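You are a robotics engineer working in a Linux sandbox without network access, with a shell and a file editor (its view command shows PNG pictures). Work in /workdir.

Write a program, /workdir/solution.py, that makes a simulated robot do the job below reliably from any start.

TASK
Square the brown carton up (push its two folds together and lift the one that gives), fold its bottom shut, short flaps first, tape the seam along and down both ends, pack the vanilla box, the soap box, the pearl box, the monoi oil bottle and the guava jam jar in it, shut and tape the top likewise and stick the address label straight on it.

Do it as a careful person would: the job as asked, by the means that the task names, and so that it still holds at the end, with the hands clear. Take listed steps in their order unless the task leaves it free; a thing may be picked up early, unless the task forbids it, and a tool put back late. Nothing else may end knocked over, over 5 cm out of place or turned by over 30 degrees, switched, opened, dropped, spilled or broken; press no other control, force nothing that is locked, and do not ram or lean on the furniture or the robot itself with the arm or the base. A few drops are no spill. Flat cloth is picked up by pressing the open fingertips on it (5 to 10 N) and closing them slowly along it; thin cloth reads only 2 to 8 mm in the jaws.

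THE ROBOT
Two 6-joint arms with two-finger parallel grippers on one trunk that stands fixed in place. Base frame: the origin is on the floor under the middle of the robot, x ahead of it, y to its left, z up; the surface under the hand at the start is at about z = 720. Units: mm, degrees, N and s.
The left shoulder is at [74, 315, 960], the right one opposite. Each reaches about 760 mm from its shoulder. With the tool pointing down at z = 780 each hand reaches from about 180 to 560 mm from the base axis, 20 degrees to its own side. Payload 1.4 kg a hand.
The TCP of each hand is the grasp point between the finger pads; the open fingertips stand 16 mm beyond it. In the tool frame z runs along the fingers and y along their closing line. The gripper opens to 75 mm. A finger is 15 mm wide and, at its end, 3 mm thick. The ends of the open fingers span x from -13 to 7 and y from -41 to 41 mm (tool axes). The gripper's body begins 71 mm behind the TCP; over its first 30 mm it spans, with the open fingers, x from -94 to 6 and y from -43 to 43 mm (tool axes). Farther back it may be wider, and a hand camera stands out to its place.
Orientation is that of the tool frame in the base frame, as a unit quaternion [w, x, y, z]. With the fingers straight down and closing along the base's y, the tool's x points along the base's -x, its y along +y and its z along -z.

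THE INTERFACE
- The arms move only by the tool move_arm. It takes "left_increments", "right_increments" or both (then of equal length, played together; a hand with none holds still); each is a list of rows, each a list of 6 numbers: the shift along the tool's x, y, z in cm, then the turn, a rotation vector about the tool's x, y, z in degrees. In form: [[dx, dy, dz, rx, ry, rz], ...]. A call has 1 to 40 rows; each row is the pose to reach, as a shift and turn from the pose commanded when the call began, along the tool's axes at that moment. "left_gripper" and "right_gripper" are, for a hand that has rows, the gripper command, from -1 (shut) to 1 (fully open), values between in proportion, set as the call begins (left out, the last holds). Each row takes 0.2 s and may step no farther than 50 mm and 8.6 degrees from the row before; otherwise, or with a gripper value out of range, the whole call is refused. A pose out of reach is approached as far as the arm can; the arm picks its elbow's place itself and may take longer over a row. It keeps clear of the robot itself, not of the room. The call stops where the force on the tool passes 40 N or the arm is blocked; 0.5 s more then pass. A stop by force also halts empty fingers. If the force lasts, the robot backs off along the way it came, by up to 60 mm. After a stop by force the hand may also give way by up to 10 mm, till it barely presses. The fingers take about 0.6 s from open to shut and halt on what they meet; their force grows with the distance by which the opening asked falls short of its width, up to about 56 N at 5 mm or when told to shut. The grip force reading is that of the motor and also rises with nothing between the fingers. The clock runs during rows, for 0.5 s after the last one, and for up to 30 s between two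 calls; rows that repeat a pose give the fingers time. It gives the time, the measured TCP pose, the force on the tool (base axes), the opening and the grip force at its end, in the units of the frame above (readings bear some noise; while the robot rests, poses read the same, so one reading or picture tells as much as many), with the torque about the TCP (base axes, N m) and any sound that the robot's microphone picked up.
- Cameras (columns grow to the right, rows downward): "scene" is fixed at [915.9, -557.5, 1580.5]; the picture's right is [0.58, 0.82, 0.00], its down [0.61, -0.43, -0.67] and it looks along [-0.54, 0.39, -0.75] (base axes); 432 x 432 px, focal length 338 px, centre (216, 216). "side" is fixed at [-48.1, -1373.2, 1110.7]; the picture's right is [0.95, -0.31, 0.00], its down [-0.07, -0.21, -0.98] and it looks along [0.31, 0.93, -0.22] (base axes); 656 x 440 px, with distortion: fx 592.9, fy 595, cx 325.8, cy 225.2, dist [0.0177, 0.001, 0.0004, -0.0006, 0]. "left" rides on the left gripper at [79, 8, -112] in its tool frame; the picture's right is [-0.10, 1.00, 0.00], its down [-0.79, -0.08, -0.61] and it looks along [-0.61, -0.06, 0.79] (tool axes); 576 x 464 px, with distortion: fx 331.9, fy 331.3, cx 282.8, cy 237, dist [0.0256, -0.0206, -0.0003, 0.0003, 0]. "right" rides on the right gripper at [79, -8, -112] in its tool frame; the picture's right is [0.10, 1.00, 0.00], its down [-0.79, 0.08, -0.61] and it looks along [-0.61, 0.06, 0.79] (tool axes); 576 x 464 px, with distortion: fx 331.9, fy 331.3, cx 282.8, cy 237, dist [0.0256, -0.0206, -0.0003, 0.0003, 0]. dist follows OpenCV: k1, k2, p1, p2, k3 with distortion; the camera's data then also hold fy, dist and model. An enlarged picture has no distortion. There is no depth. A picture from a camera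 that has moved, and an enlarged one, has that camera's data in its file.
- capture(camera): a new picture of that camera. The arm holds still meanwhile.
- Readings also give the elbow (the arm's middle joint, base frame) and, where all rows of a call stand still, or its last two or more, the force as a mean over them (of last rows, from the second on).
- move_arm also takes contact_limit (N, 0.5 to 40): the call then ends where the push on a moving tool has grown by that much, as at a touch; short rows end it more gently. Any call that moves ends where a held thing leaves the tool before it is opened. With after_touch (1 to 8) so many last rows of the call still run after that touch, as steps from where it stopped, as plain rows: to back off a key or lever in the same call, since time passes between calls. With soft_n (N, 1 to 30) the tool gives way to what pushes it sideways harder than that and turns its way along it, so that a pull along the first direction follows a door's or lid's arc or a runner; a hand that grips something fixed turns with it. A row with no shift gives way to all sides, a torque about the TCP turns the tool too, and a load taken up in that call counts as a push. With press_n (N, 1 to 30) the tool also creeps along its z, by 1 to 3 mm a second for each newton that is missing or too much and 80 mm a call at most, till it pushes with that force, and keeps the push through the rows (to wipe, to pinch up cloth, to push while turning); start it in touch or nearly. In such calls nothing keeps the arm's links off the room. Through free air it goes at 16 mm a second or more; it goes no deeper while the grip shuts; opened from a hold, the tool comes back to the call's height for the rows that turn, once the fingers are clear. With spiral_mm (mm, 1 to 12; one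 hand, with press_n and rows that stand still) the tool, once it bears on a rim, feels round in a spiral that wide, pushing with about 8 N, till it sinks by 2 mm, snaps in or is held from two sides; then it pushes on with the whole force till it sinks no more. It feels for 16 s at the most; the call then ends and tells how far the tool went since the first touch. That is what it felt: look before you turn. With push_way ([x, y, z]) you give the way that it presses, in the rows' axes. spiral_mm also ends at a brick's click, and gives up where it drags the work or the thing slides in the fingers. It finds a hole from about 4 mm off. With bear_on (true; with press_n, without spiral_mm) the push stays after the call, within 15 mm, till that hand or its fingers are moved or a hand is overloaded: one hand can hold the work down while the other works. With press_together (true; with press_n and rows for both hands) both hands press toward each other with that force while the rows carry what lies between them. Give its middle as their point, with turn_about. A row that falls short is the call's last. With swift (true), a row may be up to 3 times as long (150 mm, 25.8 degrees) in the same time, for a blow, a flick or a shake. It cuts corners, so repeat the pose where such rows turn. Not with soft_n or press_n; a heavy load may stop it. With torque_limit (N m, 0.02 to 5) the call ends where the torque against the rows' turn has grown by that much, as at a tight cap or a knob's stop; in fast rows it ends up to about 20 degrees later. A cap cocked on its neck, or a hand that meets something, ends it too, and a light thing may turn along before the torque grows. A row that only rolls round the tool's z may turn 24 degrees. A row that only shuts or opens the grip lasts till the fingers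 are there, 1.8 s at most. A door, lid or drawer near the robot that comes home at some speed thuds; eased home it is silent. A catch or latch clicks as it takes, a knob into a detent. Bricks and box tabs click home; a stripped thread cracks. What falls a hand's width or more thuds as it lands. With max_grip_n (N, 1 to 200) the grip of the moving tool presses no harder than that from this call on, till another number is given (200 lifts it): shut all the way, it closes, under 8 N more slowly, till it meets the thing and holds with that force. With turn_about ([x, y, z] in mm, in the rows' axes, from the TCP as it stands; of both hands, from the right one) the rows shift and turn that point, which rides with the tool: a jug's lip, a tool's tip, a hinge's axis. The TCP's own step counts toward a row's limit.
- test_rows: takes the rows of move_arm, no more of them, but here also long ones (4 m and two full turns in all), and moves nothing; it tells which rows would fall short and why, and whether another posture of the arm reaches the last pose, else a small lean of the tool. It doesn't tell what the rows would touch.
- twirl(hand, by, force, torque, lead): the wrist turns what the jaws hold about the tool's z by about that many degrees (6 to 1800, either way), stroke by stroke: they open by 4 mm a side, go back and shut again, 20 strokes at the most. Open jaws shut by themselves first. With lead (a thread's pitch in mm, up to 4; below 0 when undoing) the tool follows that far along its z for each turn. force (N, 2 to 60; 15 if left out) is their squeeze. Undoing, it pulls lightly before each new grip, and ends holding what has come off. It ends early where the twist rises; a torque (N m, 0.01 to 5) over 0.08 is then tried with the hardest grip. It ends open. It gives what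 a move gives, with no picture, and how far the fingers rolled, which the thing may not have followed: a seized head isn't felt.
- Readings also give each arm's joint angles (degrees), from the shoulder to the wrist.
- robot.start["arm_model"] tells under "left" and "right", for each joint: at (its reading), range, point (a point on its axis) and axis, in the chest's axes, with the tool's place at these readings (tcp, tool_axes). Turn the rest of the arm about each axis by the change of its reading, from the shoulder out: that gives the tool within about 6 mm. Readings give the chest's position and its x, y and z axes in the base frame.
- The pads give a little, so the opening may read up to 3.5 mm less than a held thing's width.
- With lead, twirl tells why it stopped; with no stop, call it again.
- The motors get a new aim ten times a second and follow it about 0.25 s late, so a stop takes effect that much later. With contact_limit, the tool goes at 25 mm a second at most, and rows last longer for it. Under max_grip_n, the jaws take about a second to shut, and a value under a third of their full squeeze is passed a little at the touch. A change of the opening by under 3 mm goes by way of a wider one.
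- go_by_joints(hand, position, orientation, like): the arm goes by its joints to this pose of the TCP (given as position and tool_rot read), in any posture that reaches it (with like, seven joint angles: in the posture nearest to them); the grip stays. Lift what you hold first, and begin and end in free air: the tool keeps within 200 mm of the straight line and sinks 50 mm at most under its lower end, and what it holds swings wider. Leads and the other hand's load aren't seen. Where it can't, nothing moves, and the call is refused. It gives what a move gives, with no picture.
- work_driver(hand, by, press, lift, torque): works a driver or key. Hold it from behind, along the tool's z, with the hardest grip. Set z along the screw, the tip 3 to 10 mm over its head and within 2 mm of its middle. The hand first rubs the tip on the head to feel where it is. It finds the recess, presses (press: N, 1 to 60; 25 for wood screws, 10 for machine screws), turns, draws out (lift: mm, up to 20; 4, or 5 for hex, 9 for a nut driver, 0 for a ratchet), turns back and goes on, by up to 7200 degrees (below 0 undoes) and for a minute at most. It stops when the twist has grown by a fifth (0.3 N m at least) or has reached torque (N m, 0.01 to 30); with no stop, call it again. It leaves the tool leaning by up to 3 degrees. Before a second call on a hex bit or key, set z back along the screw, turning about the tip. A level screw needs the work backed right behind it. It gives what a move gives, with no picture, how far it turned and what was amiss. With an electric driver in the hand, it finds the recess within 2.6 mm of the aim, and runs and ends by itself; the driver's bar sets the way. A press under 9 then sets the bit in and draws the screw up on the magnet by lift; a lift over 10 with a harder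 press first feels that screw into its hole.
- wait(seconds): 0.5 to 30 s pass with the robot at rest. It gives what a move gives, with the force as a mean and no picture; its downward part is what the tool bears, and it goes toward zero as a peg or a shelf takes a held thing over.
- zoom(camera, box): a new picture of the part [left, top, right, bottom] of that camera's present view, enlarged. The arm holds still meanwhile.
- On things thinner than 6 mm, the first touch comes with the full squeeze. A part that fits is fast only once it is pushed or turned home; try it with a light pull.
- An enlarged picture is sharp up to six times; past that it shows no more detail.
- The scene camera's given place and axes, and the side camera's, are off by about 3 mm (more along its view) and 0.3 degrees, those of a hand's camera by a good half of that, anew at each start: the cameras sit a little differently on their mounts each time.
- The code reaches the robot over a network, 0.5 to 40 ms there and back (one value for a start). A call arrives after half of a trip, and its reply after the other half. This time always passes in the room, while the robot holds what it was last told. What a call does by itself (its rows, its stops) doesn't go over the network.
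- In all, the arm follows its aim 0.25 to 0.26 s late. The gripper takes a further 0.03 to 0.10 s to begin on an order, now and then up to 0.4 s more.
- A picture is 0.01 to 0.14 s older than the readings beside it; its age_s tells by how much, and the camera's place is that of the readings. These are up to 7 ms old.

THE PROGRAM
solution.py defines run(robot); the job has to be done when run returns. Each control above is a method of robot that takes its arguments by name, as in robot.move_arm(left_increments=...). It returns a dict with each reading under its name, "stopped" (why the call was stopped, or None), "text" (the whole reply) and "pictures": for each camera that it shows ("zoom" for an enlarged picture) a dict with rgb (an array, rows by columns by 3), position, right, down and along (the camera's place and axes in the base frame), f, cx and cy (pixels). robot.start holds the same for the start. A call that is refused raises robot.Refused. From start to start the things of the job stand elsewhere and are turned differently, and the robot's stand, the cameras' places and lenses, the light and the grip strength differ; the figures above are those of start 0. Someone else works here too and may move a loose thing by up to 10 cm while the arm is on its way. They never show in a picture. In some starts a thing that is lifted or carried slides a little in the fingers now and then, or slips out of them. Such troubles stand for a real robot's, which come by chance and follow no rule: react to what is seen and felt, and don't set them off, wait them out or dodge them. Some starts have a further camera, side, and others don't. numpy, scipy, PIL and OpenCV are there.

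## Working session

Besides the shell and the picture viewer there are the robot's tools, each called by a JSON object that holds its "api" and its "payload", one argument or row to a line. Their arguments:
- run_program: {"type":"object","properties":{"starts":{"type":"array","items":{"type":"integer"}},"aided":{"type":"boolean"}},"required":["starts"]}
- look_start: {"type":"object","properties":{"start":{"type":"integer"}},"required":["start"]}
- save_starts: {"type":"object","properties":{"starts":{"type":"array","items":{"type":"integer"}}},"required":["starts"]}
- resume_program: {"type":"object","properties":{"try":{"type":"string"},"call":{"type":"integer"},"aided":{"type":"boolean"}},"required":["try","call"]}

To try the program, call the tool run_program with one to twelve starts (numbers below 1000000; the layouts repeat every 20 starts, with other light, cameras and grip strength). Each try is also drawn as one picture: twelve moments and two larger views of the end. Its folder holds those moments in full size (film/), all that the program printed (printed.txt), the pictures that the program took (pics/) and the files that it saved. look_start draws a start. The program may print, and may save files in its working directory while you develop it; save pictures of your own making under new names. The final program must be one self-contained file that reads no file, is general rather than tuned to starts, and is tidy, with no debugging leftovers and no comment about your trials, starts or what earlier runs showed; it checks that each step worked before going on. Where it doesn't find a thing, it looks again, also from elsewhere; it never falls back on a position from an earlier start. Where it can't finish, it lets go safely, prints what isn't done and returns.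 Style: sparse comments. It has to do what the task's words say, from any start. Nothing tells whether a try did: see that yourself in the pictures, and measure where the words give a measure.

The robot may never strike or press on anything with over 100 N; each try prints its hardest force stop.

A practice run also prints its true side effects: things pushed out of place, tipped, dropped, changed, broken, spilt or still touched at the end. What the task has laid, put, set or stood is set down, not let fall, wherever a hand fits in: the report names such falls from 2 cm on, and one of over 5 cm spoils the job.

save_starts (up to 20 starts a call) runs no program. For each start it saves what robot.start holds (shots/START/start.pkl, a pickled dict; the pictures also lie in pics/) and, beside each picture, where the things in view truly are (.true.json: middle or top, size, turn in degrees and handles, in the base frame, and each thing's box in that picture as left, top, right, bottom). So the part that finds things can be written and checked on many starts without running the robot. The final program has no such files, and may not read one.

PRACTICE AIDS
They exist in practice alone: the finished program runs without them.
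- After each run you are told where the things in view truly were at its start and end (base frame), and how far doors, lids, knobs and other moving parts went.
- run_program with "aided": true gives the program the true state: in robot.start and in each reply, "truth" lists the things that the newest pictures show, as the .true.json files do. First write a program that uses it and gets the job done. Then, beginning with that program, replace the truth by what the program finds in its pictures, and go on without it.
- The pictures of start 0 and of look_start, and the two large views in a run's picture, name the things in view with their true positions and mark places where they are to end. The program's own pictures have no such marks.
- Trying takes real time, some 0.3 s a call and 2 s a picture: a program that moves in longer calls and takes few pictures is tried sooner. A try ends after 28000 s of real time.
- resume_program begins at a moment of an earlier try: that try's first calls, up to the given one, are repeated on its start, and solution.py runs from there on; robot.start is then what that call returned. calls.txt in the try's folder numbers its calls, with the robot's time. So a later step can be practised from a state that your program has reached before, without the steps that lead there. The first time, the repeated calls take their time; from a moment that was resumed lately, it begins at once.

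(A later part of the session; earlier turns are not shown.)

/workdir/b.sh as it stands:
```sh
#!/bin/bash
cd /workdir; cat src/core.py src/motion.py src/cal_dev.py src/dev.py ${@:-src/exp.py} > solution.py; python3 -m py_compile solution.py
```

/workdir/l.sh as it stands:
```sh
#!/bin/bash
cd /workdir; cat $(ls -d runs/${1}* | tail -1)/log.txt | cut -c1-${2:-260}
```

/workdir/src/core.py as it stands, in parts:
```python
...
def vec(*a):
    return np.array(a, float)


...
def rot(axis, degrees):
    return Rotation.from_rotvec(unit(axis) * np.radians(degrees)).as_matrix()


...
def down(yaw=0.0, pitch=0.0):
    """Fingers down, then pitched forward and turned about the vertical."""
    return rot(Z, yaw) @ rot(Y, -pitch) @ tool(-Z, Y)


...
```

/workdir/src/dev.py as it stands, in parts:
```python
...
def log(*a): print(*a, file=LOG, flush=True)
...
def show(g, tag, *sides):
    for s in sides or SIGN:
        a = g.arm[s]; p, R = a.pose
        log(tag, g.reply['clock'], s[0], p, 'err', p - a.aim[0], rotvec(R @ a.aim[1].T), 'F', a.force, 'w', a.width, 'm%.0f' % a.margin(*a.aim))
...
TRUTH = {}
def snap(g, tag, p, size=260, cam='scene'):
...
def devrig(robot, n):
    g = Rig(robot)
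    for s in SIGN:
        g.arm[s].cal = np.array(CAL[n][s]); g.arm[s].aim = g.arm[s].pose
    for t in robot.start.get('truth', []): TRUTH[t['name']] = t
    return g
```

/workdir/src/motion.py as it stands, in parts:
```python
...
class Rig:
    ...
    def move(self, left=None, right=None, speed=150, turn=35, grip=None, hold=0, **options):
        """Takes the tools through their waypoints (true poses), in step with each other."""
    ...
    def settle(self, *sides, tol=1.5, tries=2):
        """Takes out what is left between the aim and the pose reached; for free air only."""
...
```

```bash
cd /workdir; cat src/core.py src/motion.py
```

```text
import numpy as np
import cv2
from scipy.spatial.transform import Rotation

X, Y, Z = np.eye(3)
SIGN = {"left": 1.0, "right": -1.0}
LIMITS = np.array([[-148, 173], [-88, 118], [2, 175], [-88, 88], [2, 178], [-118, 118]], float)
WRIST = np.array([44.0, 0.0, 166.3])


def vec(*a):
    return np.array(a, float)


def unit(v):
    return np.asarray(v, float) / (np.linalg.norm(v) + 1e-12)


def rot(axis, degrees):
    return Rotation.from_rotvec(unit(axis) * np.radians(degrees)).as_matrix()


def rotvec(R):
    return np.degrees(Rotation.from_matrix(R).as_rotvec())


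def from_rotvec(v):
    return Rotation.from_rotvec(np.radians(v)).as_matrix()


def tool(z, y):
    """Tool axes with the fingers along z, closing along y."""
    z = unit(z)
    y = unit(y - np.dot(y, z) * z)
    return np.column_stack([np.cross(y, z), y, z])


def down(yaw=0.0, pitch=0.0):
    """Fingers down, then pitched forward and turned about the vertical."""
    return rot(Z, yaw) @ rot(Y, -pitch) @ tool(-Z, Y)


def joints(side, p, R):
    """Joint angles for a TCP pose, and their least distance from a limit (negative: out of reach)."""
    s = SIGN[side]
    w = p - R @ WRIST - vec(60, 300 * s, 960)
    yaw = np.arctan2(w[1], w[0])
    Ra = rot(Z, -np.degrees(yaw)) @ R
    swing = np.arcsin(np.clip(Ra[1, 2], -1, 1))
    pitch = np.arctan2(-Ra[2, 2], Ra[0, 2])
    if pitch < -np.pi / 2:
        pitch += 2 * np.pi
    Rw = rot(Z, -np.degrees(swing)) @ rot(Y, -np.degrees(pitch)) @ Ra
    roll = np.arctan2(Rw[2, 1], Rw[1, 1])
    r = np.hypot(w[0], w[1]) - 20 - 74 * np.cos(pitch)
    h = w[2] + 74 * np.sin(pitch)
    a, b, d = 264.0, np.hypot(245, 60), np.hypot(r, h)
    over = d - (a + b - 4)
    d = np.clip(d, 20, a + b - 1e-6)
    shoulder = np.arctan2(r, h) - np.arccos(np.clip((a * a + d * d - b * b) / (2 * a * d), -1, 1))
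    elbow = np.pi - np.arccos(np.clip((a * a + b * b - d * d) / (2 * a * b), -1, 1)) + np.arctan2(60, 245)
    q = np.degrees([-s * yaw, shoulder, elbow, pitch - shoulder - elbow + np.pi / 2, np.pi / 2 + s * swing, -s * roll])
    return q, min((q - LIMITS[:, 0]).min(), (LIMITS[:, 1] - q).min(), -over / 2)


def pose_of(reply, side):
    w, x, y, z = reply[side + "_tool_rot"]
    return np.array(reply[side + "_position"], float), Rotation.from_quat([x, y, z, w]).as_matrix()


def forward(side, q):
    """TCP pose at these joint angles, and the points along the arm."""
    s = SIGN[side]
    R = rot(Z, -s * q[0])
    pts = [vec(60, 300 * s, 960) + R @ vec(20, 0, 0)]
    R = R @ rot(Y, q[1])
    pts.append(pts[-1] + R @ vec(0, 0, 264))
    R = R @ rot(Y, q[2] - 90)
    pts.append(pts[-1] + R @ vec(245, 0, 60))
    R = R @ rot(Y, q[3])
    pts.append(pts[-1] + R @ vec(74, 0, 0))
    R = R @ rot(Z, s * (q[4] - 90)) @ rot(X, -s * q[5]) @ tool(X, Y)
    return pts[-1] + R @ WRIST, R, pts


FRICTION = vec(0.18, 0.55, 0.58, 0.55, 0.55, 0.3)
STIFFNESS = vec(80, 80, 80, 10, 10, 10) * np.pi / 180
BACKLASH = 0.08


class Trouble(Exception):
    pass


def jacobian(side, q):
    """Columns: shift (mm) and turn (degrees) of the TCP for one degree of each joint."""
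    s = SIGN[side]
    p, R, pts = forward(side, q)
    bend = rot(Z, -s * q[0]) @ Y
    axes = [-s * Z, bend, bend, bend, s * np.cross(unit(pts[3] - pts[2]), bend), -s * R[:, 2]]
    points = [vec(60, 300 * s, 960), pts[0], pts[1], pts[2], pts[3], pts[3]]
    return np.array([np.r_[np.cross(a, p - o) * np.pi / 180, a] for a, o in zip(axes, points)]).T


def between(a, b, u):
    return a[0] + (b[0] - a[0]) * u, from_rotvec(rotvec(b[1] @ a[1].T) * u) @ a[1]


def apart(a, b):
    return np.linalg.norm(a[0] - b[0]), np.linalg.norm(rotvec(b[1] @ a[1].T))


class Arm:
    """One arm: its calibration, what it was last told and where it truly is."""

    def __init__(self, side, reply):
        self.side = side
        self.cal = np.zeros(15)
        self.lag = np.zeros(6)
        self.bias = np.zeros(6)
        self.load = None
        self.push = None
        self.read(reply)
        self.told = pose_of(reply, side)
        self.aim = self.pose

    def read(self, reply):
        self.q = joints(self.side, *pose_of(reply, self.side))[0]
        self.width = reply[self.side + "_gripper_width"]
        self.force = np.array(reply[self.side + "_wrist_force"])

    def true(self, q, lag, cal):
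        p, R, _ = forward(self.side, q + cal[:6] - BACKLASH * lag)
        return p + cal[6:9], R

    @property
    def pose(self):
        return self.true(self.q, self.lag, self.cal)

    def motor(self, p, R):
        q = joints(self.side, p - self.cal[6:9], R)[0] - self.cal[:6]
        return q

    def margin(self, p, R):
        q, m = joints(self.side, p - self.cal[6:9], R)
        q = q - self.cal[:6]
        return min(m + 2, (q - LIMITS[:, 0]).min(), (LIMITS[:, 1] - q).min())

    def give(self, q, R):
        """How far the soft joints must be led to bear the load and to push."""
        J, lead = jacobian(self.side, q), np.zeros(6)
        for extra in (self.load, self.push):
            if extra is not None:
                force, point = extra
                lead += (J[:3].T @ force * 180 / np.pi + J[3:].T @ np.cross(R @ point, force)) / 1000 / STIFFNESS
        return lead

    def order(self, p, R):
        q = self.motor(p, R)
        self.lag = np.clip(self.lag + (q - self.motor(*self.aim)) / 0.2, -1, 1)
        self.aim = (p, R)
        q = q + (FRICTION + BACKLASH) * self.lag + self.bias + self.give(q, R)
        return forward(self.side, np.clip(q, LIMITS[:, 0] + 0.3, LIMITS[:, 1] - 0.3))[:2]


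class Rig:
    def __init__(self, robot):
        self.robot = robot
        self.arm = {side: Arm(side, robot.start) for side in SIGN}
        self.left, self.right = self.arm["left"], self.arm["right"]
        self.reply = robot.start

    def take(self, reply):
        self.reply = reply
        for arm in self.arm.values():
            arm.read(reply)

    def send(self, orders, grip, options):
        """Plays commanded poses; False if the robot stopped short of their end."""
        poses = {side: [self.arm[side].told] + list(o) for side, o in orders.items()}
        fine = {side: [] for side in poses}
        for k in range(len(next(iter(orders.values())))):
            steps = [apart(p[k], p[k + 1]) for p in poses.values()]
            n = int(np.ceil(max(max(d / 48, a / 8.3, 1) for d, a in steps)))
            for side, p in poses.items():
                fine[side] += [between(p[k], p[k + 1], (i + 1) / n) for i in range(n)]
        count = len(next(iter(fine.values())))
        for first in range(0, count, 40):
            args = dict(options)
            for side, path in fine.items():
                p0, R0 = self.arm[side].told
                args[side + "_increments"] = [[*map(float, R0.T @ (p - p0) / 10), *map(float, rotvec(R0.T @ R))]
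                                              for p, R in path[first:first + 40]]
                if side in grip:
                    args[side + "_gripper"] = float(np.clip(grip[side] / 37.5 - 1, -1, 1))
            reply = self.robot.move_arm(**args)
            self.take(reply)
            for side, path in fine.items():
                self.arm[side].told = path[first:first + 40][-1]
            lost = [side for side in fine if side + " hand out of reach" in reply["text"]]
            note(reply)
            if reply["stopped"] or lost:
                for side in (fine if reply["stopped"] else lost):
                    arm = self.arm[side]
                    arm.told = pose_of(reply, side)
                    arm.aim, arm.bias = arm.pose, np.zeros(6)
                return False
        return True

    def move(self, left=None, right=None, speed=150, turn=35, grip=None, hold=0, **options):
        """Takes the tools through their waypoints (true poses), in step with each other."""
        paths = {side: [self.arm[side].aim] + (path if isinstance(path, list) else [path])
                 for side, path in (("left", left), ("right", right)) if path is not None}
        longest = max(map(len, paths.values()))
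        paths = {side: path + path[-1:] * (longest - len(path)) for side, path in paths.items()}
        times = np.cumsum([0] + [max(max(d / speed, a / turn, 1e-4) for d, a in
                                     (apart(p[k], p[k + 1]) for p in paths.values())) for k in range(longest - 1)])
        rows = int(np.ceil(times[-1] / 0.2))
        orders = {side: [] for side in paths}
        for t in np.linspace(0, times[-1], rows + 1)[1:]:
            k = min(np.searchsorted(times, t - 1e-9), longest - 1) - 1
            for side, path in paths.items():
                orders[side].append(self.arm[side].order(*between(path[k], path[k + 1], (t - times[k]) / (times[k + 1] - times[k]))))
        return self.send({side: o + o[-1:] * hold for side, o in orders.items()}, grip or {}, options)

    def grip(self, side, width, force=200, rows=4):
        arm = self.arm[side]
        self.send({side: [arm.told] * rows}, {side: width}, {"max_grip_n": force})
        return arm.width

    def settle(self, *sides, tol=1.5, tries=2):
        """Takes out what is left between the aim and the pose reached; for free air only."""
        for _ in range(tries):
            todo = {}
            for side in sides:
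                arm = self.arm[side]
                d, a = apart(arm.pose, arm.aim)
                if d > tol or a > tol / 2:
                    miss = arm.motor(*arm.aim) + BACKLASH * arm.lag - arm.q
                    arm.bias = np.clip(arm.bias + miss, -6, 6)
                    arm.lag = np.where(abs(miss) > 0.1, np.sign(miss), arm.lag)
                    todo[side] = arm.aim
            if not todo:
                return
            self.move(**todo)

    def swing(self, side, goal, **options):
        """A move that is straight in the joints."""
        a, b = joints(side, *self.arm[side].aim)[0], joints(side, *goal)[0]
        self.arm[side].bias = np.zeros(6)
        return self.move(**{side: [forward(side, a + (b - a) * u)[:2] for u in np.linspace(0, 1, 13)[1:]]},
                         **{"speed": 220, "turn": 40, **options})
```

```bash
cd /workdir; cat src/dev.py src/exp.py src/cal_dev.py tools/m.py tools/common.py
```

```text
import time, pickle
np.set_printoptions(precision=1, suppress=True, linewidth=220)
LOG = open('log.txt', 'w')
def log(*a): print(*a, file=LOG, flush=True)
STD = ('position','tool_rot','wrist_force','moment','gripper_width','finger_force','joint angles','elbow','chest','clock','allow a turn','mean force')
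def note(r):
    e = [l for l in r['text'].split('\n') if not any(k in l.split(':')[0] for k in STD)]
    if e: log('  !', r['clock'], [x[:230] for x in e])
def show(g, tag, *sides):
    for s in sides or SIGN:
        a = g.arm[s]; p, R = a.pose
        log(tag, g.reply['clock'], s[0], p, 'err', p - a.aim[0], rotvec(R @ a.aim[1].T), 'F', a.force, 'w', a.width, 'm%.0f' % a.margin(*a.aim))
def px(c, p):
    d = np.asarray(p) - c['position']
    return vec(c['cx'] + c['f'] * (d @ c['right']) / (d @ c['along']), c['cy'] + c['f'] * (d @ c['down']) / (d @ c['along']))
NSNAP = [0]
CAMS = {}
TRUTH = {}
def snap(g, tag, p, size=260, cam='scene'):
    if cam not in CAMS:
        CAMS[cam] = g.robot.start['pictures'][cam] if cam in g.robot.start.get('pictures', {}) else g.robot.capture(camera=cam)['pictures'][cam]
    c = CAMS[cam]; u = px(c, p); h = size * c['f'] / ((p - c['position']) @ c['along'])
    H, W = c['rgb'].shape[:2]; hw = h * W / H; h = min(h, H / 2); hw = min(hw, W / 2)
    u = np.clip(u, [hw, h], [W - hw, H - h])
    r = g.robot.zoom(camera=cam, box=[int(u[0] - hw), int(u[1] - h), int(u[0] + hw), int(u[1] + h)])
    NSNAP[0] += 1
    im = r['pictures']['zoom']['rgb']
    cv2.imwrite('s%02d_%s.jpg' % (NSNAP[0], tag), (255 * (im[:, :, ::-1] / 255.) ** 0.75).astype(np.uint8))
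    for t in r.get('truth', []): TRUTH[t['name']] = t
    if 'truth' in r:
        log('   truth', tag, ' '.join('%s=%s' % (''.join(w[0] for w in t['name'].split()[2:]), t['now']) for t in r['truth'] if 'now' in t),
            [(t['centre'], t['yaw'], t['tilt']) for t in r['truth'] if t['name'] == 'brown carton'])
    return r['pictures']['zoom']
def handsnap(g, tag, side):
    r = g.robot.capture(camera=side); NSNAP[0] += 1
    cv2.imwrite('s%02d_%s.jpg' % (NSNAP[0], tag), r['pictures'][side]['rgb'][:, :, ::-1])
def devrig(robot, n):
    g = Rig(robot)
    for s in SIGN:
        g.arm[s].cal = np.array(CAL[n][s]); g.arm[s].aim = g.arm[s].pose
    for t in robot.start.get('truth', []): TRUTH[t['name']] = t
    return g
def tip(p,R,at=(-3,0,16)):
    return np.asarray(p,float)-R@vec(*at),R
def tr(g,tag):
    r=g.reply
    log('   T',tag,' '.join('%s=%s' % (''.join(w[0] for w in t['name'].split()[2:]), t['now']) for t in r['truth'] if 'now' in t),[(t['centre'], t['yaw'], t['tilt']) for t in r['truth'] if t['name'] == 'brown carton'])
def run(robot):
    g=devrig(robot,0)
    c=vec(405,35,720)
    def L(y,z,lean): return tip(c+vec(-10,y,z),rot(X,-lean)@down(0,15))
    def Rr(y,z,lean): return tip(c+vec(-10,y,z),rot(X,lean)@down(0,15))
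    g.move(left=L(133,150,0),right=Rr(-303,150,10),grip={'left':0,'right':0})
    g.move(left=L(133,20,0),right=Rr(-303,20,10));g.settle('left','right')
    g.move(left=L(133,1,0),right=Rr(-303,2,10),speed=40);show(g,'down')
    g.move(left=L(110,0,0),right=Rr(-278,2,10),speed=30);show(g,'squeeze');tr(g,'')
    snap(g,'sq',c+vec(0,-50,60),300)
    for th in [10,20,35,50,70,90,110,125]:
        sh=-th*0.8
        ov=max(0,14-th*0.25)
        t=np.radians(th)
        g.move(left=L(123-ov+sh,1,min(th*0.55,60)),right=Rr(-123+sh-165*np.cos(t)+ov,2+160*np.sin(t),10+th*0.25),speed=50);show(g,'th%d'%th);tr(g,'')
        if th in(20,50,90,125): snap(g,'th%d'%th,c+vec(0,-50,60),300)
    robot.wait(seconds=2)
    g.move(right=Rr(-330,200,30),speed=60);tr(g,'rel')
    snap(g,'rel',c+vec(0,-50,60),300)
    g.move(left=L(123,250,20),speed=100);tr(g,'rel')
    robot.wait(seconds=10)
    snap(g,'rel',c+vec(0,-50,60),300)
CAL={0: {'left': [-0.85, 0.45, 0.71, 1.84, -0.08, 1.18, 7.4, -2.71, 1.58, 0.52, -2.17, 0.83, -0.16, 0.0, 0.04], 'right': [0.25, -0.04, -0.25, 1.35, 0.88, 1.75, 3.78, -0.74, -2.81, -1.67, 1.26, 0.77, 0.23, -0.01, -0.01]}, 1: {'left': [-0.2, 0.12, 0.22, -0.71, 0.6, -1.04, -2.35, -1.44, 0.48, -0.24, 0.17, -1.12, -0.02, 0.0, -0.0], 'right': [-0.58, -0.15, 0.07, -2.87, -1.35, -1.08, -12.51, 0.12, 1.02, -0.51, 1.11, 2.65, 0.14, 0.05, -0.03]}, 5: {'left': [-0.6, 0.2, -0.16, 2.95, 0.51, 1.44, 8.82, -4.67, -2.12, -0.32, -0.68, 0.68, -0.12, -0.14, 0.01], 'right': [-0.05, -0.32, 0.49, 0.06, -0.7, -1.48, 3.77, -2.23, -1.13, 0.58, 0.62, 1.28, 0.14, -0.2, -0.03]}}
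#!/usr/bin/env python3
"""montage: m.py RUN(or 'last') pattern cols width [slice]"""
import sys,glob,cv2,numpy as np,os
run=sys.argv[1]
run=sorted(glob.glob('/workdir/runs/*'))[-1] if run=='last' else sorted(glob.glob(f'/workdir/runs/{run}*'))[-1]
fs=[]
for pat in sys.argv[2].split(','): fs+=sorted(glob.glob(f'{run}/{pat}'))
fs=[f for f in fs if f.endswith(('.png','.jpg'))]
cols=int(sys.argv[3]);w=int(sys.argv[4])
if len(sys.argv)>5: fs=eval('fs['+sys.argv[5]+']') if ':' in sys.argv[5] else [fs[i] for i in eval('['+sys.argv[5]+']')]
ims=[]
for f in fs:
    im=cv2.imread(f);h=int(im.shape[0]*w/im.shape[1])
    im=cv2.resize(im,(w,h),interpolation=cv2.INTER_AREA if w<im.shape[1] else cv2.INTER_CUBIC)
    cv2.putText(im,os.path.basename(f)[:-4],(3,14),0,0.45,(0,255,255),1);ims.append(im)
rows=[]
for i in range(0,len(ims),cols):
    r=ims[i:i+cols];h=max(a.shape[0] for a in r)
    r=[np.pad(a,((0,h-a.shape[0]),(0,0),(0,0))) for a in r]+[np.zeros((h,w,3),np.uint8)]*(cols-len(r))
    rows.append(np.hstack(r))
cv2.imwrite('/workdir/view/a.png',np.vstack(rows));print(run,len(fs),np.vstack(rows).shape)
exec(open('/workdir/src/core.py').read())
import pickle,json,glob,sys,os
np.set_printoptions(precision=1,suppress=True,linewidth=200)
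def start(s): return pickle.load(open(f'/workdir/shots/{s}/start.pkl','rb'))
def truth(s):
    T={}
    for c in ['scene','left','right','side']:
        f=f'/workdir/shots/{s}/pics/000_{c}.true.json'
        if os.path.exists(f):
            for t in json.load(open(f))['things']: T.setdefault(t['name'],t)
    return T
def loadpic(f):
    d=json.load(open(f[:-4]+'.json')); d={k:(np.array(v) if isinstance(v,list) else v) for k,v in d.items()}
    d['rgb']=cv2.imread(f)[:,:,::-1].copy(); return d
def proj(c,P):
    P=np.atleast_2d(P)-c['position']
    x=P@c['right']/(P@c['along']);y=P@c['down']/(P@c['along'])
    if 'dist' in c:
        k1,k2,p1,p2,k3=c['dist'];r=x*x+y*y;g=1+k1*r+k2*r*r+k3*r**3
        x,y=x*g+2*p1*x*y+p2*(r+2*x*x),y*g+p1*(r+2*y*y)+2*p2*x*y
    return np.stack([c['cx']+c['f']*x,c['cy']+c.get('fy',c['f'])*y],-1)
```

View /workdir/start0/pics/000_scene.png

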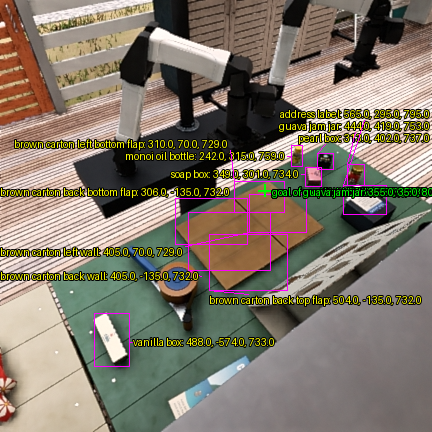

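```bash
cd /workdir; ls runs; ls runs/009_start0 runs/009_start0/film; ./l.sh 009; tools/m.py 009 's*.jpg' 4 400
```

```text
002_start10
003_start0
004_start0
004_start1
004_start5
005_start0
006_start0
006_start1
006_start5
007_start19
007_start4
008_start0
009_start0
runs/009_start0:
calls.txt
film
film.png
log.txt
pics
printed.txt
s01_sq.jpg
s02_th20.jpg
s03_th50.jpg
s04_th90.jpg
s05_th125.jpg
s06_rel.jpg
s07_rel.jpg
solution.py

runs/009_start0/film:
00_0s.png
01_6s.png
02_6s.png
03_11s.png
04_17s.png
05_17s.png
06_23s.png
07_23s.png
08_30s.png
09_41s.png
10_41s.png
11_41s.png
down 7.5 l [386.8 168.5 736.2] err [-1.1  0.5  0.5] [0.2 0.2 0.1] F [-0.6  0.6  0.6] w 0.1 m55
down 7.5 r [ 388.1 -269.8  737.6] err [0.2 0.7 1.1] [ 0.1 -0.1  0. ] F [-0.2 -0.4  0.1] w 0.1 m48
squeeze 9.1 l [387.8 156.8 736.3] err [-0.1 11.8  1.6] [2.3 0.3 0.1] F [-1.7  4.2  1.9] w 0.1 m58
squeeze 9.1 r [ 386.8 -256.6  735.8] err [ -1.1 -11.1  -0.7] [-2.3  0.1 -0.7] F [-1.8 -4.3  6.7] w 0.1 m48
   T  lw=2.0 rw=2.0 rbf=-0.0 lbf=0.0 bw=178.0 ltf=0.0 bbf=0.0 [([405.0, 37.0, 722.0], -90.0, 0)]
   truth sq lw=2.0 rw=2.0 rbf=-0.0 lbf=0.0 bw=178.0 ltf=0.0 rtf=-0.0 [([405.0, 37.0, 722.0], -90.0, 0)]
th10 10.2 l [388.  157.  735.7] err [ 0.1 17.1  0.1] [4.  0.2 0.8] F [0.3 1.7 2.7] w 0.1 m56
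th10 10.2 r [ 388.  -256.5  761.4] err [ 0.  -6.3 -2.7] [-2.   0.4 -0.4] F [-0.4 -0.3 -1.3] w 0.1 m49
   T  lw=2.0 rw=2.0 rbf=-0.0 lbf=0.0 bw=178.0 ltf=0.0 rtf=-0.0 [([406.0, 37.0, 729.0], -90.0, 4)]
th20 11.4 l [388.  156.7 735.6] err [-0.  20.9  0.2] [4.4 0.3 1.3] F [0.8 2.9 2.7] w 0.1 m54
th20 11.4 r [ 388.7 -256.7  788.2] err [ 0.8 -2.9 -2.7] [-1.2  0.4 -0.2] F [ 0.5 -0.4 -1.6] w 0.1 m50
   T  lw=2.0 rw=2.0 lbf=0.0 rbf=-0.0 bw=178.0 ltf=0.0 rtf=-0.0 [([406.0, 36.0, 737.0], -90.0, 7)]
   truth th20 lw=2.0 rw=2.0 lbf=0.0 rbf=-0.0 bw=178.0 ltf=0.0 rtf=-0.0 [([406.0, 36.0, 737.0], -90.0, 7)]
th35 12.8 l [388.3 138.  735.7] err [0.4 8.4 0.8] [ 1.2 -0.   0.4] F [-0.6  1.4  0.8] w 0.1 m51
th35 12.8 r [ 389.2 -252.3  827.6] err [ 1.3 -1.7 -0.1] [-0.7 -0.3 -0.1] F [-0.5  0.7 -1.3] w 0.1 m53
   T  lw=2.0 rw=2.0 lbf=0.1 bw=178.0 ltf=0.1 rbf=-0.0 fbf=0.0 [([406.0, 14.0, 722.0], -89.0, 0)]
th50 14.1 l [387.7 126.1 734.9] err [-0.3  2.9  0.9] [0.8 0.1 0.2] F [0.  0.2 0.5] w 0.1 m49
th50 14.1 r [ 388.  -238.3  857.2] err [ 0.1 -0.1 -0.9] [-0.4 -0.2 -0.2] F [-0.6 -1.3 -0.1] w 0.1 m55
   T  lw=2.0 lbf=0.1 rw=2.0 ltf=0.1 bw=178.0 rbf=-0.0 fbf=0.0 bbf=0.4 [([405.0, -2.0, 722.0], -88.0, 0)]
   truth th50 lw=2.0 lbf=0.1 rw=2.0 ltf=0.1 bw=178.0 rbf=-0.0 fbf=0.0 bbf=0.4 [([405.0, -2.0, 722.0], -88.0, 0)]
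th70 15.7 l [387.  114.6 733.1] err [-1.   3.5  0.6] [0.6 0.1 0.2] F [-0.7  0.9  1.9] w 0.1 m47
th70 15.7 r [ 388.4 -207.1  884.6] err [ 0.4  0.1 -0.8] [-0.3 -0.1  0. ] F [-0.9 -0.3 -1. ] w 0.1 m56
   T  lw=2.0 lbf=0.1 ltf=0.1 bw=178.0 fbf=0.0 rw=2.0 ftf=0.0 bbf=0.4 [([405.0, -14.0, 722.0], -87.0, 0)]
th90 17.2 l [390.  107.5 731. ] err [ 2.1 10.4  0.4] [1.  0.3 1.7] F [-0.7  4.5  3.4] w 0.1 m46
th90 17.2 r [ 388.1 -167.7  894.6] err [0.2 0.2 0.2] [-0.   0.2 -0.1] F [2.5 0.3 0.5] w 0.1 m57
   T  lw=2.0 ltf=0.1 lbf=0.1 ftf=0.0 fbf=0.0 bw=178.0 bbf=0.4 rw=2.0 [([404.0, -22.0, 722.0], -86.0, 0)]
   truth th90 lw=2.0 ltf=0.1 lbf=0.1 ftf=0.0 fbf=0.0 bw=178.0 bbf=0.4 rw=2.0 [([404.0, -22.0, 722.0], -86.0, 0)]
th110 18.8 l [390.6  89.1 728.8] err [2.6 6.4 0.4] [0.2 0.1 1.2] F [-0.1  2.5  1.3] w 0.1 m38
th110 18.8 r [ 388.2 -128.1  885.2] err [0.2 0.4 1.2] [-0.2 -0.1  0.2] F [ 0.1 -0.2  1.6] w 0.1 m54
   T  lw=2.0 ltf=0.1 lbf=0.1 ftf=0.0 fbf=0.0 bw=178.0 bbf=0.4 rw=2.0 [([406.0, -43.0, 722.0], -85.0, 0)]
th125 20.1 l [392.4  76.  728.6] err [4.5 5.3 0.3] [0.2 0.1 0.9] F [0.1 2.6 3.3] w 0.1 m39
th125 20.1 r [ 387.8 -102.4  864.7] err [-0.1  0.6  0.6] [0.1 0.1 0.1] F [-0.6  0.   1. ] w 0.1 m51
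   T  lw=2.0 ltf=0.1 lbf=0.1 ftf=0.0 fbf=0.0 bw=178.0 bbf=0.4 rw=2.0 [([408.0, -56.0, 722.0], -85.0, 0)]
   truth th125 lw=2.0 ltf=0.1 lbf=0.1 ftf=0.0 fbf=0.0 bw=178.0 bbf=0.4 rw=2.0 [([408.0, -56.0, 722.0], -85.0, 0)]
   T rel lw=2.0 ltf=0.1 lbf=0.1 ftf=0.0 fbf=0.0 rw=2.0 bw=178.0 rbf=-0.0 [([408.0, -57.0, 722.0], -85.0, 0)]
   truth rel lw=2.0 ltf=0.1 lbf=0.1 ftf=0.0 fbf=0.0 rw=2.0 bw=178.0 rbf=-0.0 [([408.0, -57.0, 722.0], -85.0, 0)]
   T rel rw=2.0 bw=178.0 rbf=-0.0 bbf=0.4 rtf=-0.0 btf=0.4 lw=2.0 [([408.0, -57.0, 722.0], -85.0, 0)]
   truth rel rw=2.0 bw=178.0 rbf=-0.0 bbf=0.4 rtf=-0.0 btf=0.4 lw=2.0 [([408.0, -57.0, 722.0], -85.0, 0)]
/workdir/runs/009_start0 7 (800, 1600, 3)
```

View /workdir/view/a.png

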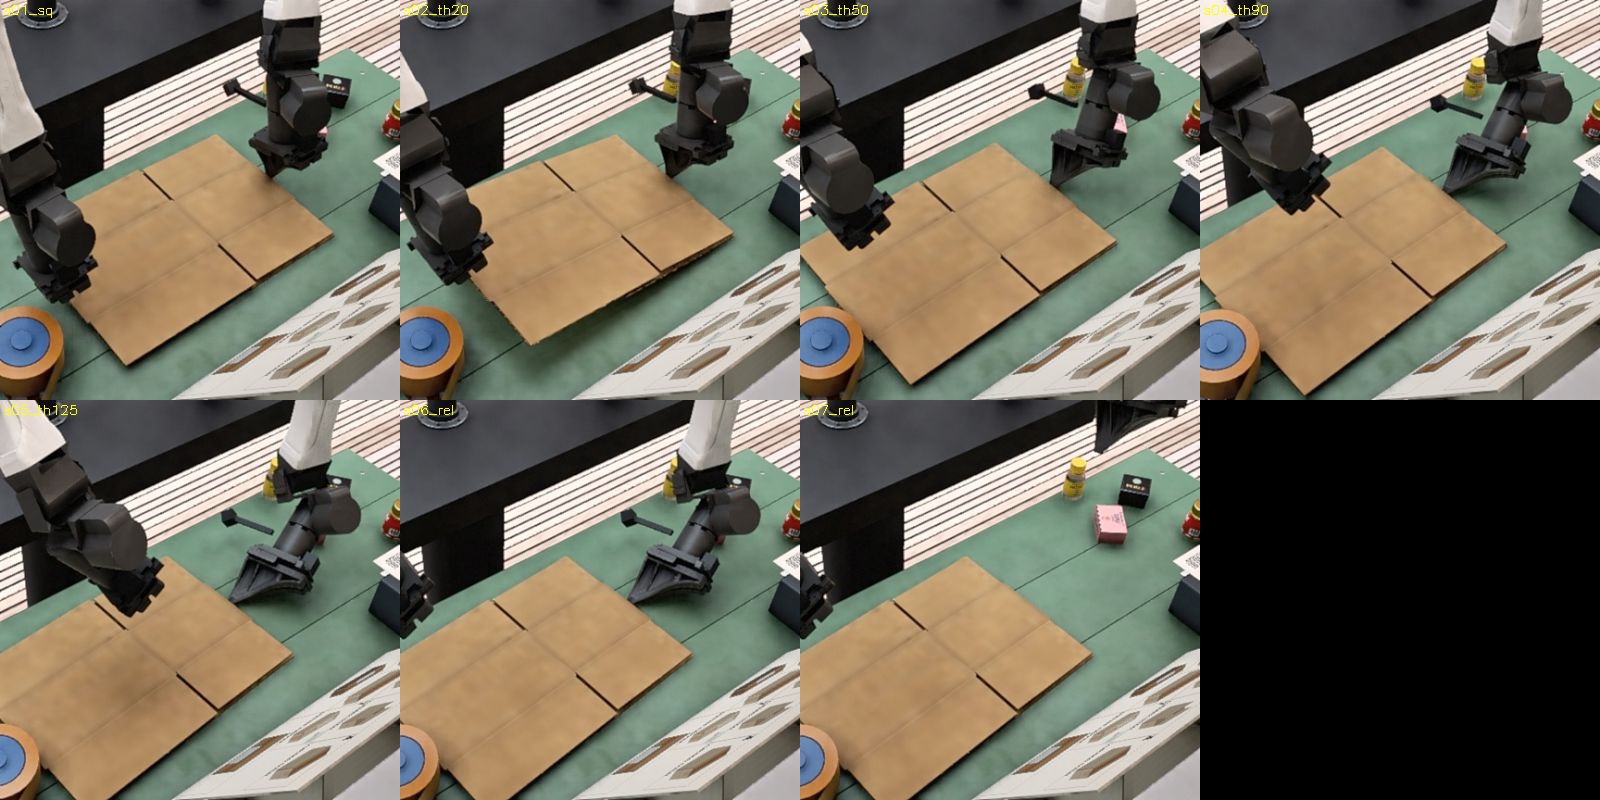

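```bash
cd /workdir; cat >> src/dev.py <<'E'
def tip(p,R,at=(-3,0,16)):
    return np.asarray(p,float)-R@vec(*at),R
ANG={}
def tr(g,tag=''):
    r=g.reply
    for t in r.get('truth',[]):
        TRUTH[t['name']]=t
    log('   T',tag,r['clock'],' '.join('%s=%s' % (''.join(w[0] for w in t['name'].split()[2:]), t['now']) for t in sorted(r['truth'],key=lambda t:t['name']) if 'now' in t),[(t['centre'], t['yaw'], t['tilt']) for t in r['truth'] if t['name'] == 'brown carton'])
E
cat > src/exp.py <<'E'
def run(robot):
    g=devrig(robot,0)
    c=vec(405,35,720)
    def L(y,z,lean): return tip(c+vec(0,y,z),rot(X,-lean)@down(0,10))
    def Rr(y,z,lean): return tip(c+vec(0,y,z),rot(X,lean)@down(0,10))
    g.move(left=L(133,150,10),right=Rr(-303,150,15),grip={'left':0,'right':0})
    g.move(left=L(133,20,10),right=Rr(-303,20,15));g.settle('left','right')
    g.move(left=L(133,1,10),right=Rr(-303,2,15),speed=40);show(g,'down')
    g.move(left=L(124,0,10),right=Rr(-293,2,15),speed=40);show(g,'down')
    T=vec(-3,0,16)
    for F,z in [(4,2),(8,2),(8,20),(12,20),(16,20),(20,20),(24,20),(28,20)]:
        g.left.push=(vec(0,-F,-1),T);g.right.push=(vec(0,F,0),T)
        g.move(left=L(124,0,10),right=Rr(-293,z,15),speed=40,hold=2);show(g,'F%d'%F);tr(g)
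        w=[t['now'] for t in g.reply['truth'] if t['name'].endswith('left wall')]
        if w and w[0]>20: break
    snap(g,'sq',c+vec(0,-50,60),300)
    snap(g,'sq',c+vec(0,-50,60),300,'side')
E
./b.sh
```

```text
(no output)
```

{"api": "run_program", "payload": {
  "starts": [0],
  "aided": true
}}

```text
start 0: the program ran to its end; ended at 18 s after 16 calls; force stops 0; side effects: gift carton is still touched; gift carton right is still touched; gift carton left is still touched; picture: runs/010_start0/film.png
truly, at the start (base frame, mm): brown carton middle [405.0, 35.0, 722.0], turned -90.0 degrees; vanilla box middle [488.0, -574.0, 733.0], turned 179.0 degrees; brown carton inside top [355.0, 35.0, 808.0], turned -90.0 degrees; soap box middle [349.0, 301.0, 734.0], turned -39.0 degrees; pearl box middle [313.0, 402.0, 737.0], turned 36.0 degrees; monoi oil bottle middle [242.0, 315.0, 759.0], turned 64.0 degrees; guava jam jar middle [444.0, 419.0, 753.0], turned -56.0 degrees; address label middle [565.0, 295.0, 795.0], turned -90.0 degrees; brown carton back bottom flap middle [306.0, -135.0, 732.0], turned to 0.0 degrees (shut 90.0, open 0.0); brown carton front bottom flap middle [306.0, 35.0, 722.0], turned to 0.0 degrees (shut 90.0, open 0.0); brown carton right bottom flap middle [310.0, -170.0, 725.0], turned to -0.0 degrees (shut 90.0, open 0.0); brown carton left bottom flap middle [310.0, 70.0, 729.0], turned to 0.0 degrees (shut 90.0, open 0.0); brown carton back wall middle [405.0, -135.0, 732.0], turned to 178.0 degrees (shut 90.0, open 0.0); brown carton right wall middle [405.0, -170.0, 725.0], turned to 2.0 degrees (shut 90.0, open 0.0); brown carton left wall middle [405.0, 70.0, 729.0], turned to 2.0 degrees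 (shut 90.0, open 0.0); brown carton back top flap middle [504.0, -135.0, 732.0], turned to 0.0 degrees (shut 90.0, open 0.0)
truly, at the end (base frame, mm): brown carton middle [405.0, 36.0, 728.0], turned -91.0 degrees; vanilla box middle [488.0, -574.0, 733.0], turned 179.0 degrees; brown carton inside top [356.0, 40.0, 814.0], turned -91.0 degrees; soap box middle [349.0, 301.0, 734.0], turned -39.0 degrees; pearl box middle [313.0, 402.0, 737.0], turned 36.0 degrees; monoi oil bottle middle [242.0, 315.0, 759.0], turned 64.0 degrees; guava jam jar middle [444.0, 419.0, 753.0], turned -56.0 degrees; address label middle [565.0, 295.0, 795.0], turned -90.0 degrees; brown carton left wall middle [405.0, 71.0, 733.0], turned to 2.0 degrees (shut 90.0, open 0.0); brown carton right wall middle [403.0, -169.0, 740.0], turned to 2.0 degrees (shut 90.0, open 0.0); blue tape gun middle [424.0, -371.0, 749.0], turned 10.0 degrees; brown carton back wall middle [403.0, -134.0, 746.0], turned to 178.0 degrees (shut 90.0, open 0.0); brown carton right bottom flap middle [308.0, -168.0, 740.0], turned to -0.0 degrees (shut 90.0, open 0.0); brown carton left top flap middle [500.0, 70.0, 733.0], turned to 0.0 degrees (shut 90.0, open 0.0); brown carton left bottom flap middle [311.0, 72.0, 733.0], turned to 0.0 degrees (shut 90.0, open 0.0); brown carton back bottom flap middle [305.0, -133.0, 746.0], turned to 0.0 degrees (shut 90.0, open 0.0)
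truly, parts that move: brown carton back bottom flap turns from 90 (shut) to 0 (open) degrees: 0 at the start, 0 to 0 on the way, 0 at the end; brown carton front bottom flap turns from 90 (shut) to 0 (open) degrees: 0 at the start, 0 to 0 on the way, 0 at the end; brown carton right bottom flap turns from 90 (shut) to 0 (open) degrees: -0 at the start, -0 to -0 on the way, -0 at the end; brown carton left bottom flap turns from 90 (shut) to 0 (open) degrees: 0 at the start, 0 to 0 on the way, 0 at the end; brown carton back wall turns from 90 (shut) to 0 (open) degrees: 178 at the start, 178 to 178 on the way, 178 at the end; brown carton right wall turns from 90 (shut) to 0 (open) degrees: 2 at the start, 2 to 2 on the way, 2 at the end; brown carton left wall turns from 90 (shut) to 0 (open) degrees: 2 at the start, 2 to 2 on the way, 2 at the end; brown carton back top flap turns from 90 (shut) to 0 (open) degrees: 0 at the start, 0 to 0 on the way, 0 at the end
```

```bash
cd /workdir; ./l.sh; tools/m.py last 's*.jpg' 2 700
```

```text
down 7.5 l [397.6 171.1 736.2] err [-1.6  0.5  0.1] [0.  0.2 0.1] F [-0.2  0.5  0.4] w 0.1 m60
down 7.5 r [ 398.3 -270.8  737.3] err [-1.   1.2  0.6] [-0.1  0.3  0.1] F [-0.6 -0.3  0.1] w 0.1 m57
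down 8.5 l [404.6 161.2 736.9] err [ 5.3 -0.5  1.9] [-0.2 -0.8  0.1] F [0.6 0.8 0.3] w 0.1 m60
down 8.5 r [ 397.7 -261.   736.7] err [-1.6  0.9 -0.1] [0.  0.4 0.1] F [-1.3 -0.5 -0.2] w 0.1 m57
F4 9.6 l [404.3 158.1 737. ] err [ 5.  -3.6  2. ] [-0.6 -0.7 -0.1] F [-1.6  5.1  2.2] w 0.1 m60
F4 9.6 r [ 397.6 -259.3  736.7] err [-1.7  2.6  0. ] [0.4 0.4 0.1] F [-0.4 -3.8  1.8] w 0.1 m57
   T  9.6 bbf=0.0 bw=178.0 lbf=0.0 ltf=0.0 lw=2.0 rbf=-0.0 rw=2.0 [([405.0, 36.0, 722.0], -90.0, 0)]
F8 10.7 l [404.4 156.8 737.4] err [ 5.1 -4.9  2.4] [-0.9 -0.9 -0.1] F [-0.6  8.   1.1] w 0.1 m60
F8 10.7 r [ 397.2 -257.9  736.7] err [-2.1  4.   0. ] [0.5 0.2 0.1] F [ 0.  -7.7  2.1] w 0.1 m57
   T  10.7 bbf=0.0 bw=178.0 lbf=0.0 ltf=0.0 lw=2.0 rbf=-0.0 rw=2.0 [([405.0, 36.0, 722.0], -90.0, 0)]
F8 12.2 l [404.5 156.8 737.4] err [ 5.2 -4.9  2.4] [-0.9 -0.9 -0.1] F [-1.6  8.1  1.2] w 0.1 m60
F8 12.2 r [ 394.3 -257.3  753.3] err [-5.   4.6 -1.5] [0.6 1.4 0.2] F [-0.2 -8.  -2.5] w 0.1 m57
   T  12.2 bbf=0.0 bw=178.0 lbf=0.0 ltf=0.0 lw=2.0 rbf=-0.0 rw=2.0 [([404.0, 36.0, 727.0], -90.0, 2)]
F12 13.4 l [404.9 155.8 737.8] err [ 5.7 -5.8  2.8] [-1.1 -1.  -0.2] F [-0.4 11.5  1.2] w 0.1 m60
F12 13.4 r [ 394.3 -256.3  753.9] err [-5.   5.7 -0.8] [0.7 1.3 0.3] F [ 0.1 -9.7 -2.6] w 0.1 m57
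   T  13.4 bbf=0.0 bw=178.0 lbf=0.0 ltf=0.0 lw=2.0 rbf=-0.0 rw=2.0 [([405.0, 36.0, 727.0], -90.0, 2)]
F16 14.5 l [405.6 154.1 738.1] err [ 6.3 -7.6  3.1] [-1.3 -1.2 -0.3] F [-0.6 15.3  1.1] w 0.1 m60
F16 14.5 r [ 395.3 -255.1  755.1] err [-4.   6.9  0.4] [0.9 1.1 0.4] F [ -0.1 -15.4  -0.7] w 0.1 m57
   T  14.5 bbf=0.0 bw=178.0 lbf=0.0 ltf=0.0 lw=2.0 rbf=-0.0 rw=2.0 [([405.0, 36.0, 727.0], -90.0, 3)]
F20 15.6 l [406.2 153.2 738.7] err [ 6.9 -8.5  3.7] [-1.5 -1.3 -0.3] F [ 0.1 18.4  1.2] w 0.1 m60
F20 15.6 r [ 394.8 -253.9  755.7] err [-4.5  8.1  1. ] [1.3 1.4 0.5] F [ -0.5 -19.   -1.5] w 0.1 m57
   T  15.6 bbf=0.0 bw=178.0 lbf=0.0 ltf=0.0 lw=2.0 rbf=-0.0 rw=2.0 [([405.0, 36.0, 727.0], -90.0, 3)]
F24 16.7 l [406.4 151.6 738.6] err [  7.2 -10.    3.5] [-1.7 -1.5 -0.4] F [-0.9 23.2  0.8] w 0.1 m60
F24 16.7 r [ 394.3 -252.4  755.9] err [-5.   9.6  1.2] [1.5 1.5 0.6] F [ -1.2 -23.2  -0.7] w 0.1 m57
   T  16.7 bbf=0.0 bw=178.0 lbf=0.0 ltf=0.0 lw=2.0 rbf=-0.0 rw=2.0 [([405.0, 36.0, 727.0], -90.0, 3)]
F28 17.9 l [407.5 150.3 739.2] err [  8.2 -11.3   4.2] [-2.  -1.7 -0.4] F [-1.8 25.8  1.2] w 0.1 m60
F28 17.9 r [ 394.3 -251.4  756.7] err [-5.  10.6  2. ] [1.6 1.5 0.6] F [  0.1 -26.9  -0.5] w 0.1 m57
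   T  17.9 bbf=0.0 bw=178.0 lbf=0.0 ltf=0.0 lw=2.0 rbf=-0.0 rw=2.0 [([405.0, 36.0, 728.0], -91.0, 3)]
   truth sq lw=2.0 rw=2.0 bw=178.0 rbf=-0.0 ltf=0.0 lbf=0.0 rtf=-0.0 [([405.0, 36.0, 728.0], -91.0, 3)]
   truth sq lw=2.0 rw=2.0 bw=178.0 rbf=-0.0 ltf=0.0 lbf=0.0 bbf=0.0 [([405.0, 36.0, 728.0], -91.0, 3)]
/workdir/runs/010_start0 2 (700, 1400, 3)
```

View /workdir/view/a.png

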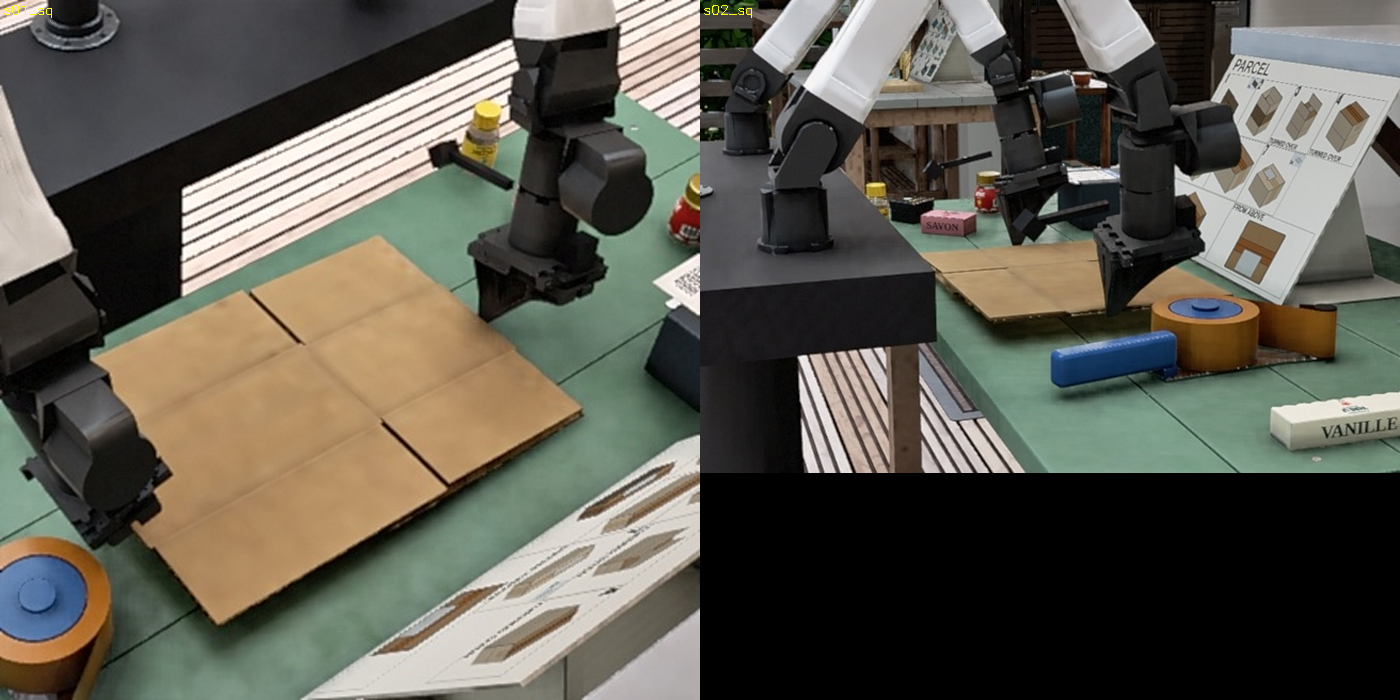

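```bash
cd /workdir; cat > src/exp.py <<'E'
def run(robot):
    g=devrig(robot,0)
    c=vec(405,35,720)
    def L(y,z,lean): return tip(c+vec(0,y,z),rot(X,-lean)@down(0,10))
    def Rr(y,z,lean): return tip(c+vec(0,y,z),rot(X,lean)@down(0,10))
    g.move(left=L(133,150,10),right=Rr(-303,150,15),grip={'left':0,'right':0})
    T=vec(-3,0,16)
    for ll,rl,zr in [(30,-3,3),(30,10,9),(30,20,8),(20,5,3)]:
        g.left.push=g.right.push=None
        g.move(left=L(135,20,ll),right=Rr(-305,20,rl));g.settle('left','right')
        g.move(left=L(133,2,ll),right=Rr(-303,zr,rl),speed=40);show(g,'down')
        g.move(left=L(124,1,ll),right=Rr(-293,zr,rl),speed=40)
        for F,z in [(6,0),(15,0),(15,15),(24,15),(32,15),(10,0)]:
            g.left.push=(vec(0,-F,-1),T);g.right.push=(vec(0,F,0),T)
            g.move(left=L(124,1,ll),right=Rr(-293,zr+z,rl),speed=40,hold=2);show(g,'F%d'%F);tr(g)
            w=[t['now'] for t in g.reply['truth'] if t['name'].endswith('left wall')]
            if w and w[0]>10: break
        if w and w[0]>10: break
        g.left.push=g.right.push=None
        g.move(left=L(135,2,ll),right=Rr(-305,zr,rl))
    snap(g,'sq',c+vec(0,-50,60),300)
    snap(g,'sq',c+vec(0,-50,60),300,'side')
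E
./b.sh
```

```text
(no output)
```

{"api": "run_program", "payload": {
  "starts": [0],
  "aided": true
}}

```text
start 0: the program ran to its end; ended at 59 s after 50 calls; force stops 0; side effects: gift carton back is still touched; picture: runs/011_start0/film.png
truly, at the start (base frame, mm): brown carton middle [405.0, 35.0, 722.0], turned -90.0 degrees; vanilla box middle [488.0, -574.0, 733.0], turned 179.0 degrees; brown carton inside top [355.0, 35.0, 808.0], turned -90.0 degrees; soap box middle [349.0, 301.0, 734.0], turned -39.0 degrees; pearl box middle [313.0, 402.0, 737.0], turned 36.0 degrees; monoi oil bottle middle [242.0, 315.0, 759.0], turned 64.0 degrees; guava jam jar middle [444.0, 419.0, 753.0], turned -56.0 degrees; address label middle [565.0, 295.0, 795.0], turned -90.0 degrees; brown carton back bottom flap middle [306.0, -135.0, 732.0], turned to 0.0 degrees (shut 90.0, open 0.0); brown carton front bottom flap middle [306.0, 35.0, 722.0], turned to 0.0 degrees (shut 90.0, open 0.0); brown carton right bottom flap middle [310.0, -170.0, 725.0], turned to -0.0 degrees (shut 90.0, open 0.0); brown carton left bottom flap middle [310.0, 70.0, 729.0], turned to 0.0 degrees (shut 90.0, open 0.0); brown carton back wall middle [405.0, -135.0, 732.0], turned to 178.0 degrees (shut 90.0, open 0.0); brown carton right wall middle [405.0, -170.0, 725.0], turned to 2.0 degrees (shut 90.0, open 0.0); brown carton left wall middle [405.0, 70.0, 729.0], turned to 2.0 degrees (shut 90.0, open 0.0); brown carton back top flap middle [504.0, -135.0, 732.0], turned to 0.0 degrees (shut 90.0, open 0.0)
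truly, at the end (base frame, mm): brown carton middle [401.0, -22.0, 726.0], turned -88.0 degrees; vanilla box middle [488.0, -574.0, 733.0], turned 179.0 degrees; brown carton inside top [351.0, -27.0, 813.0], turned -88.0 degrees; soap box middle [349.0, 301.0, 734.0], turned -39.0 degrees; pearl box middle [313.0, 402.0, 737.0], turned 36.0 degrees; monoi oil bottle middle [242.0, 315.0, 759.0], turned 64.0 degrees; guava jam jar middle [444.0, 419.0, 753.0], turned -56.0 degrees; address label middle [565.0, 295.0, 795.0], turned -90.0 degrees; brown carton right wall middle [408.0, -227.0, 722.0], turned to 2.0 degrees (shut 90.0, open 0.0); brown carton back wall middle [407.0, -192.0, 730.0], turned to 178.0 degrees (shut 90.0, open 0.0); brown carton right bottom flap middle [314.0, -231.0, 722.0], turned to 0.1 degrees (shut 90.0, open 0.0); brown carton back bottom flap middle [308.0, -196.0, 730.0], turned to 0.1 degrees (shut 90.0, open 0.0); brown carton back top flap middle [506.0, -189.0, 730.0], turned to 0.1 degrees (shut 90.0, open 0.0); blue tape gun middle [424.0, -377.0, 749.0], turned 6.0 degrees; brown carton left wall middle [399.0, 12.0, 734.0], turned to 2.0 degrees (shut 90.0, open 0.0); brown carton left top flap middle [494.0, 16.0, 734.0], turned to 0.1 degrees (shut 90.0, open 0.0)
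truly, parts that move: brown carton back bottom flap turns from 90 (shut) to 0 (open) degrees: 0 at the start, 0 to 0.1 on the way, 0.1 at the end; brown carton front bottom flap turns from 90 (shut) to 0 (open) degrees: 0 at the start, 0 to 0.1 on the way, 0.1 at the end; brown carton right bottom flap turns from 90 (shut) to 0 (open) degrees: -0 at the start, -0 to 0.1 on the way, 0.1 at the end; brown carton left bottom flap turns from 90 (shut) to 0 (open) degrees: 0 at the start, 0 to 0 on the way, 0 at the end; brown carton back wall turns from 90 (shut) to 0 (open) degrees: 178 at the start, 173.3 to 178 on the way, 178 at the end; brown carton right wall turns from 90 (shut) to 0 (open) degrees: 2 at the start, 2 to 6.7 on the way, 2 at the end; brown carton left wall turns from 90 (shut) to 0 (open) degrees: 2 at the start, 2 to 6.7 on the way, 2 at the end; brown carton back top flap turns from 90 (shut) to 0 (open) degrees: 0 at the start, 0 to 0.1 on the way, 0.1 at the end
```

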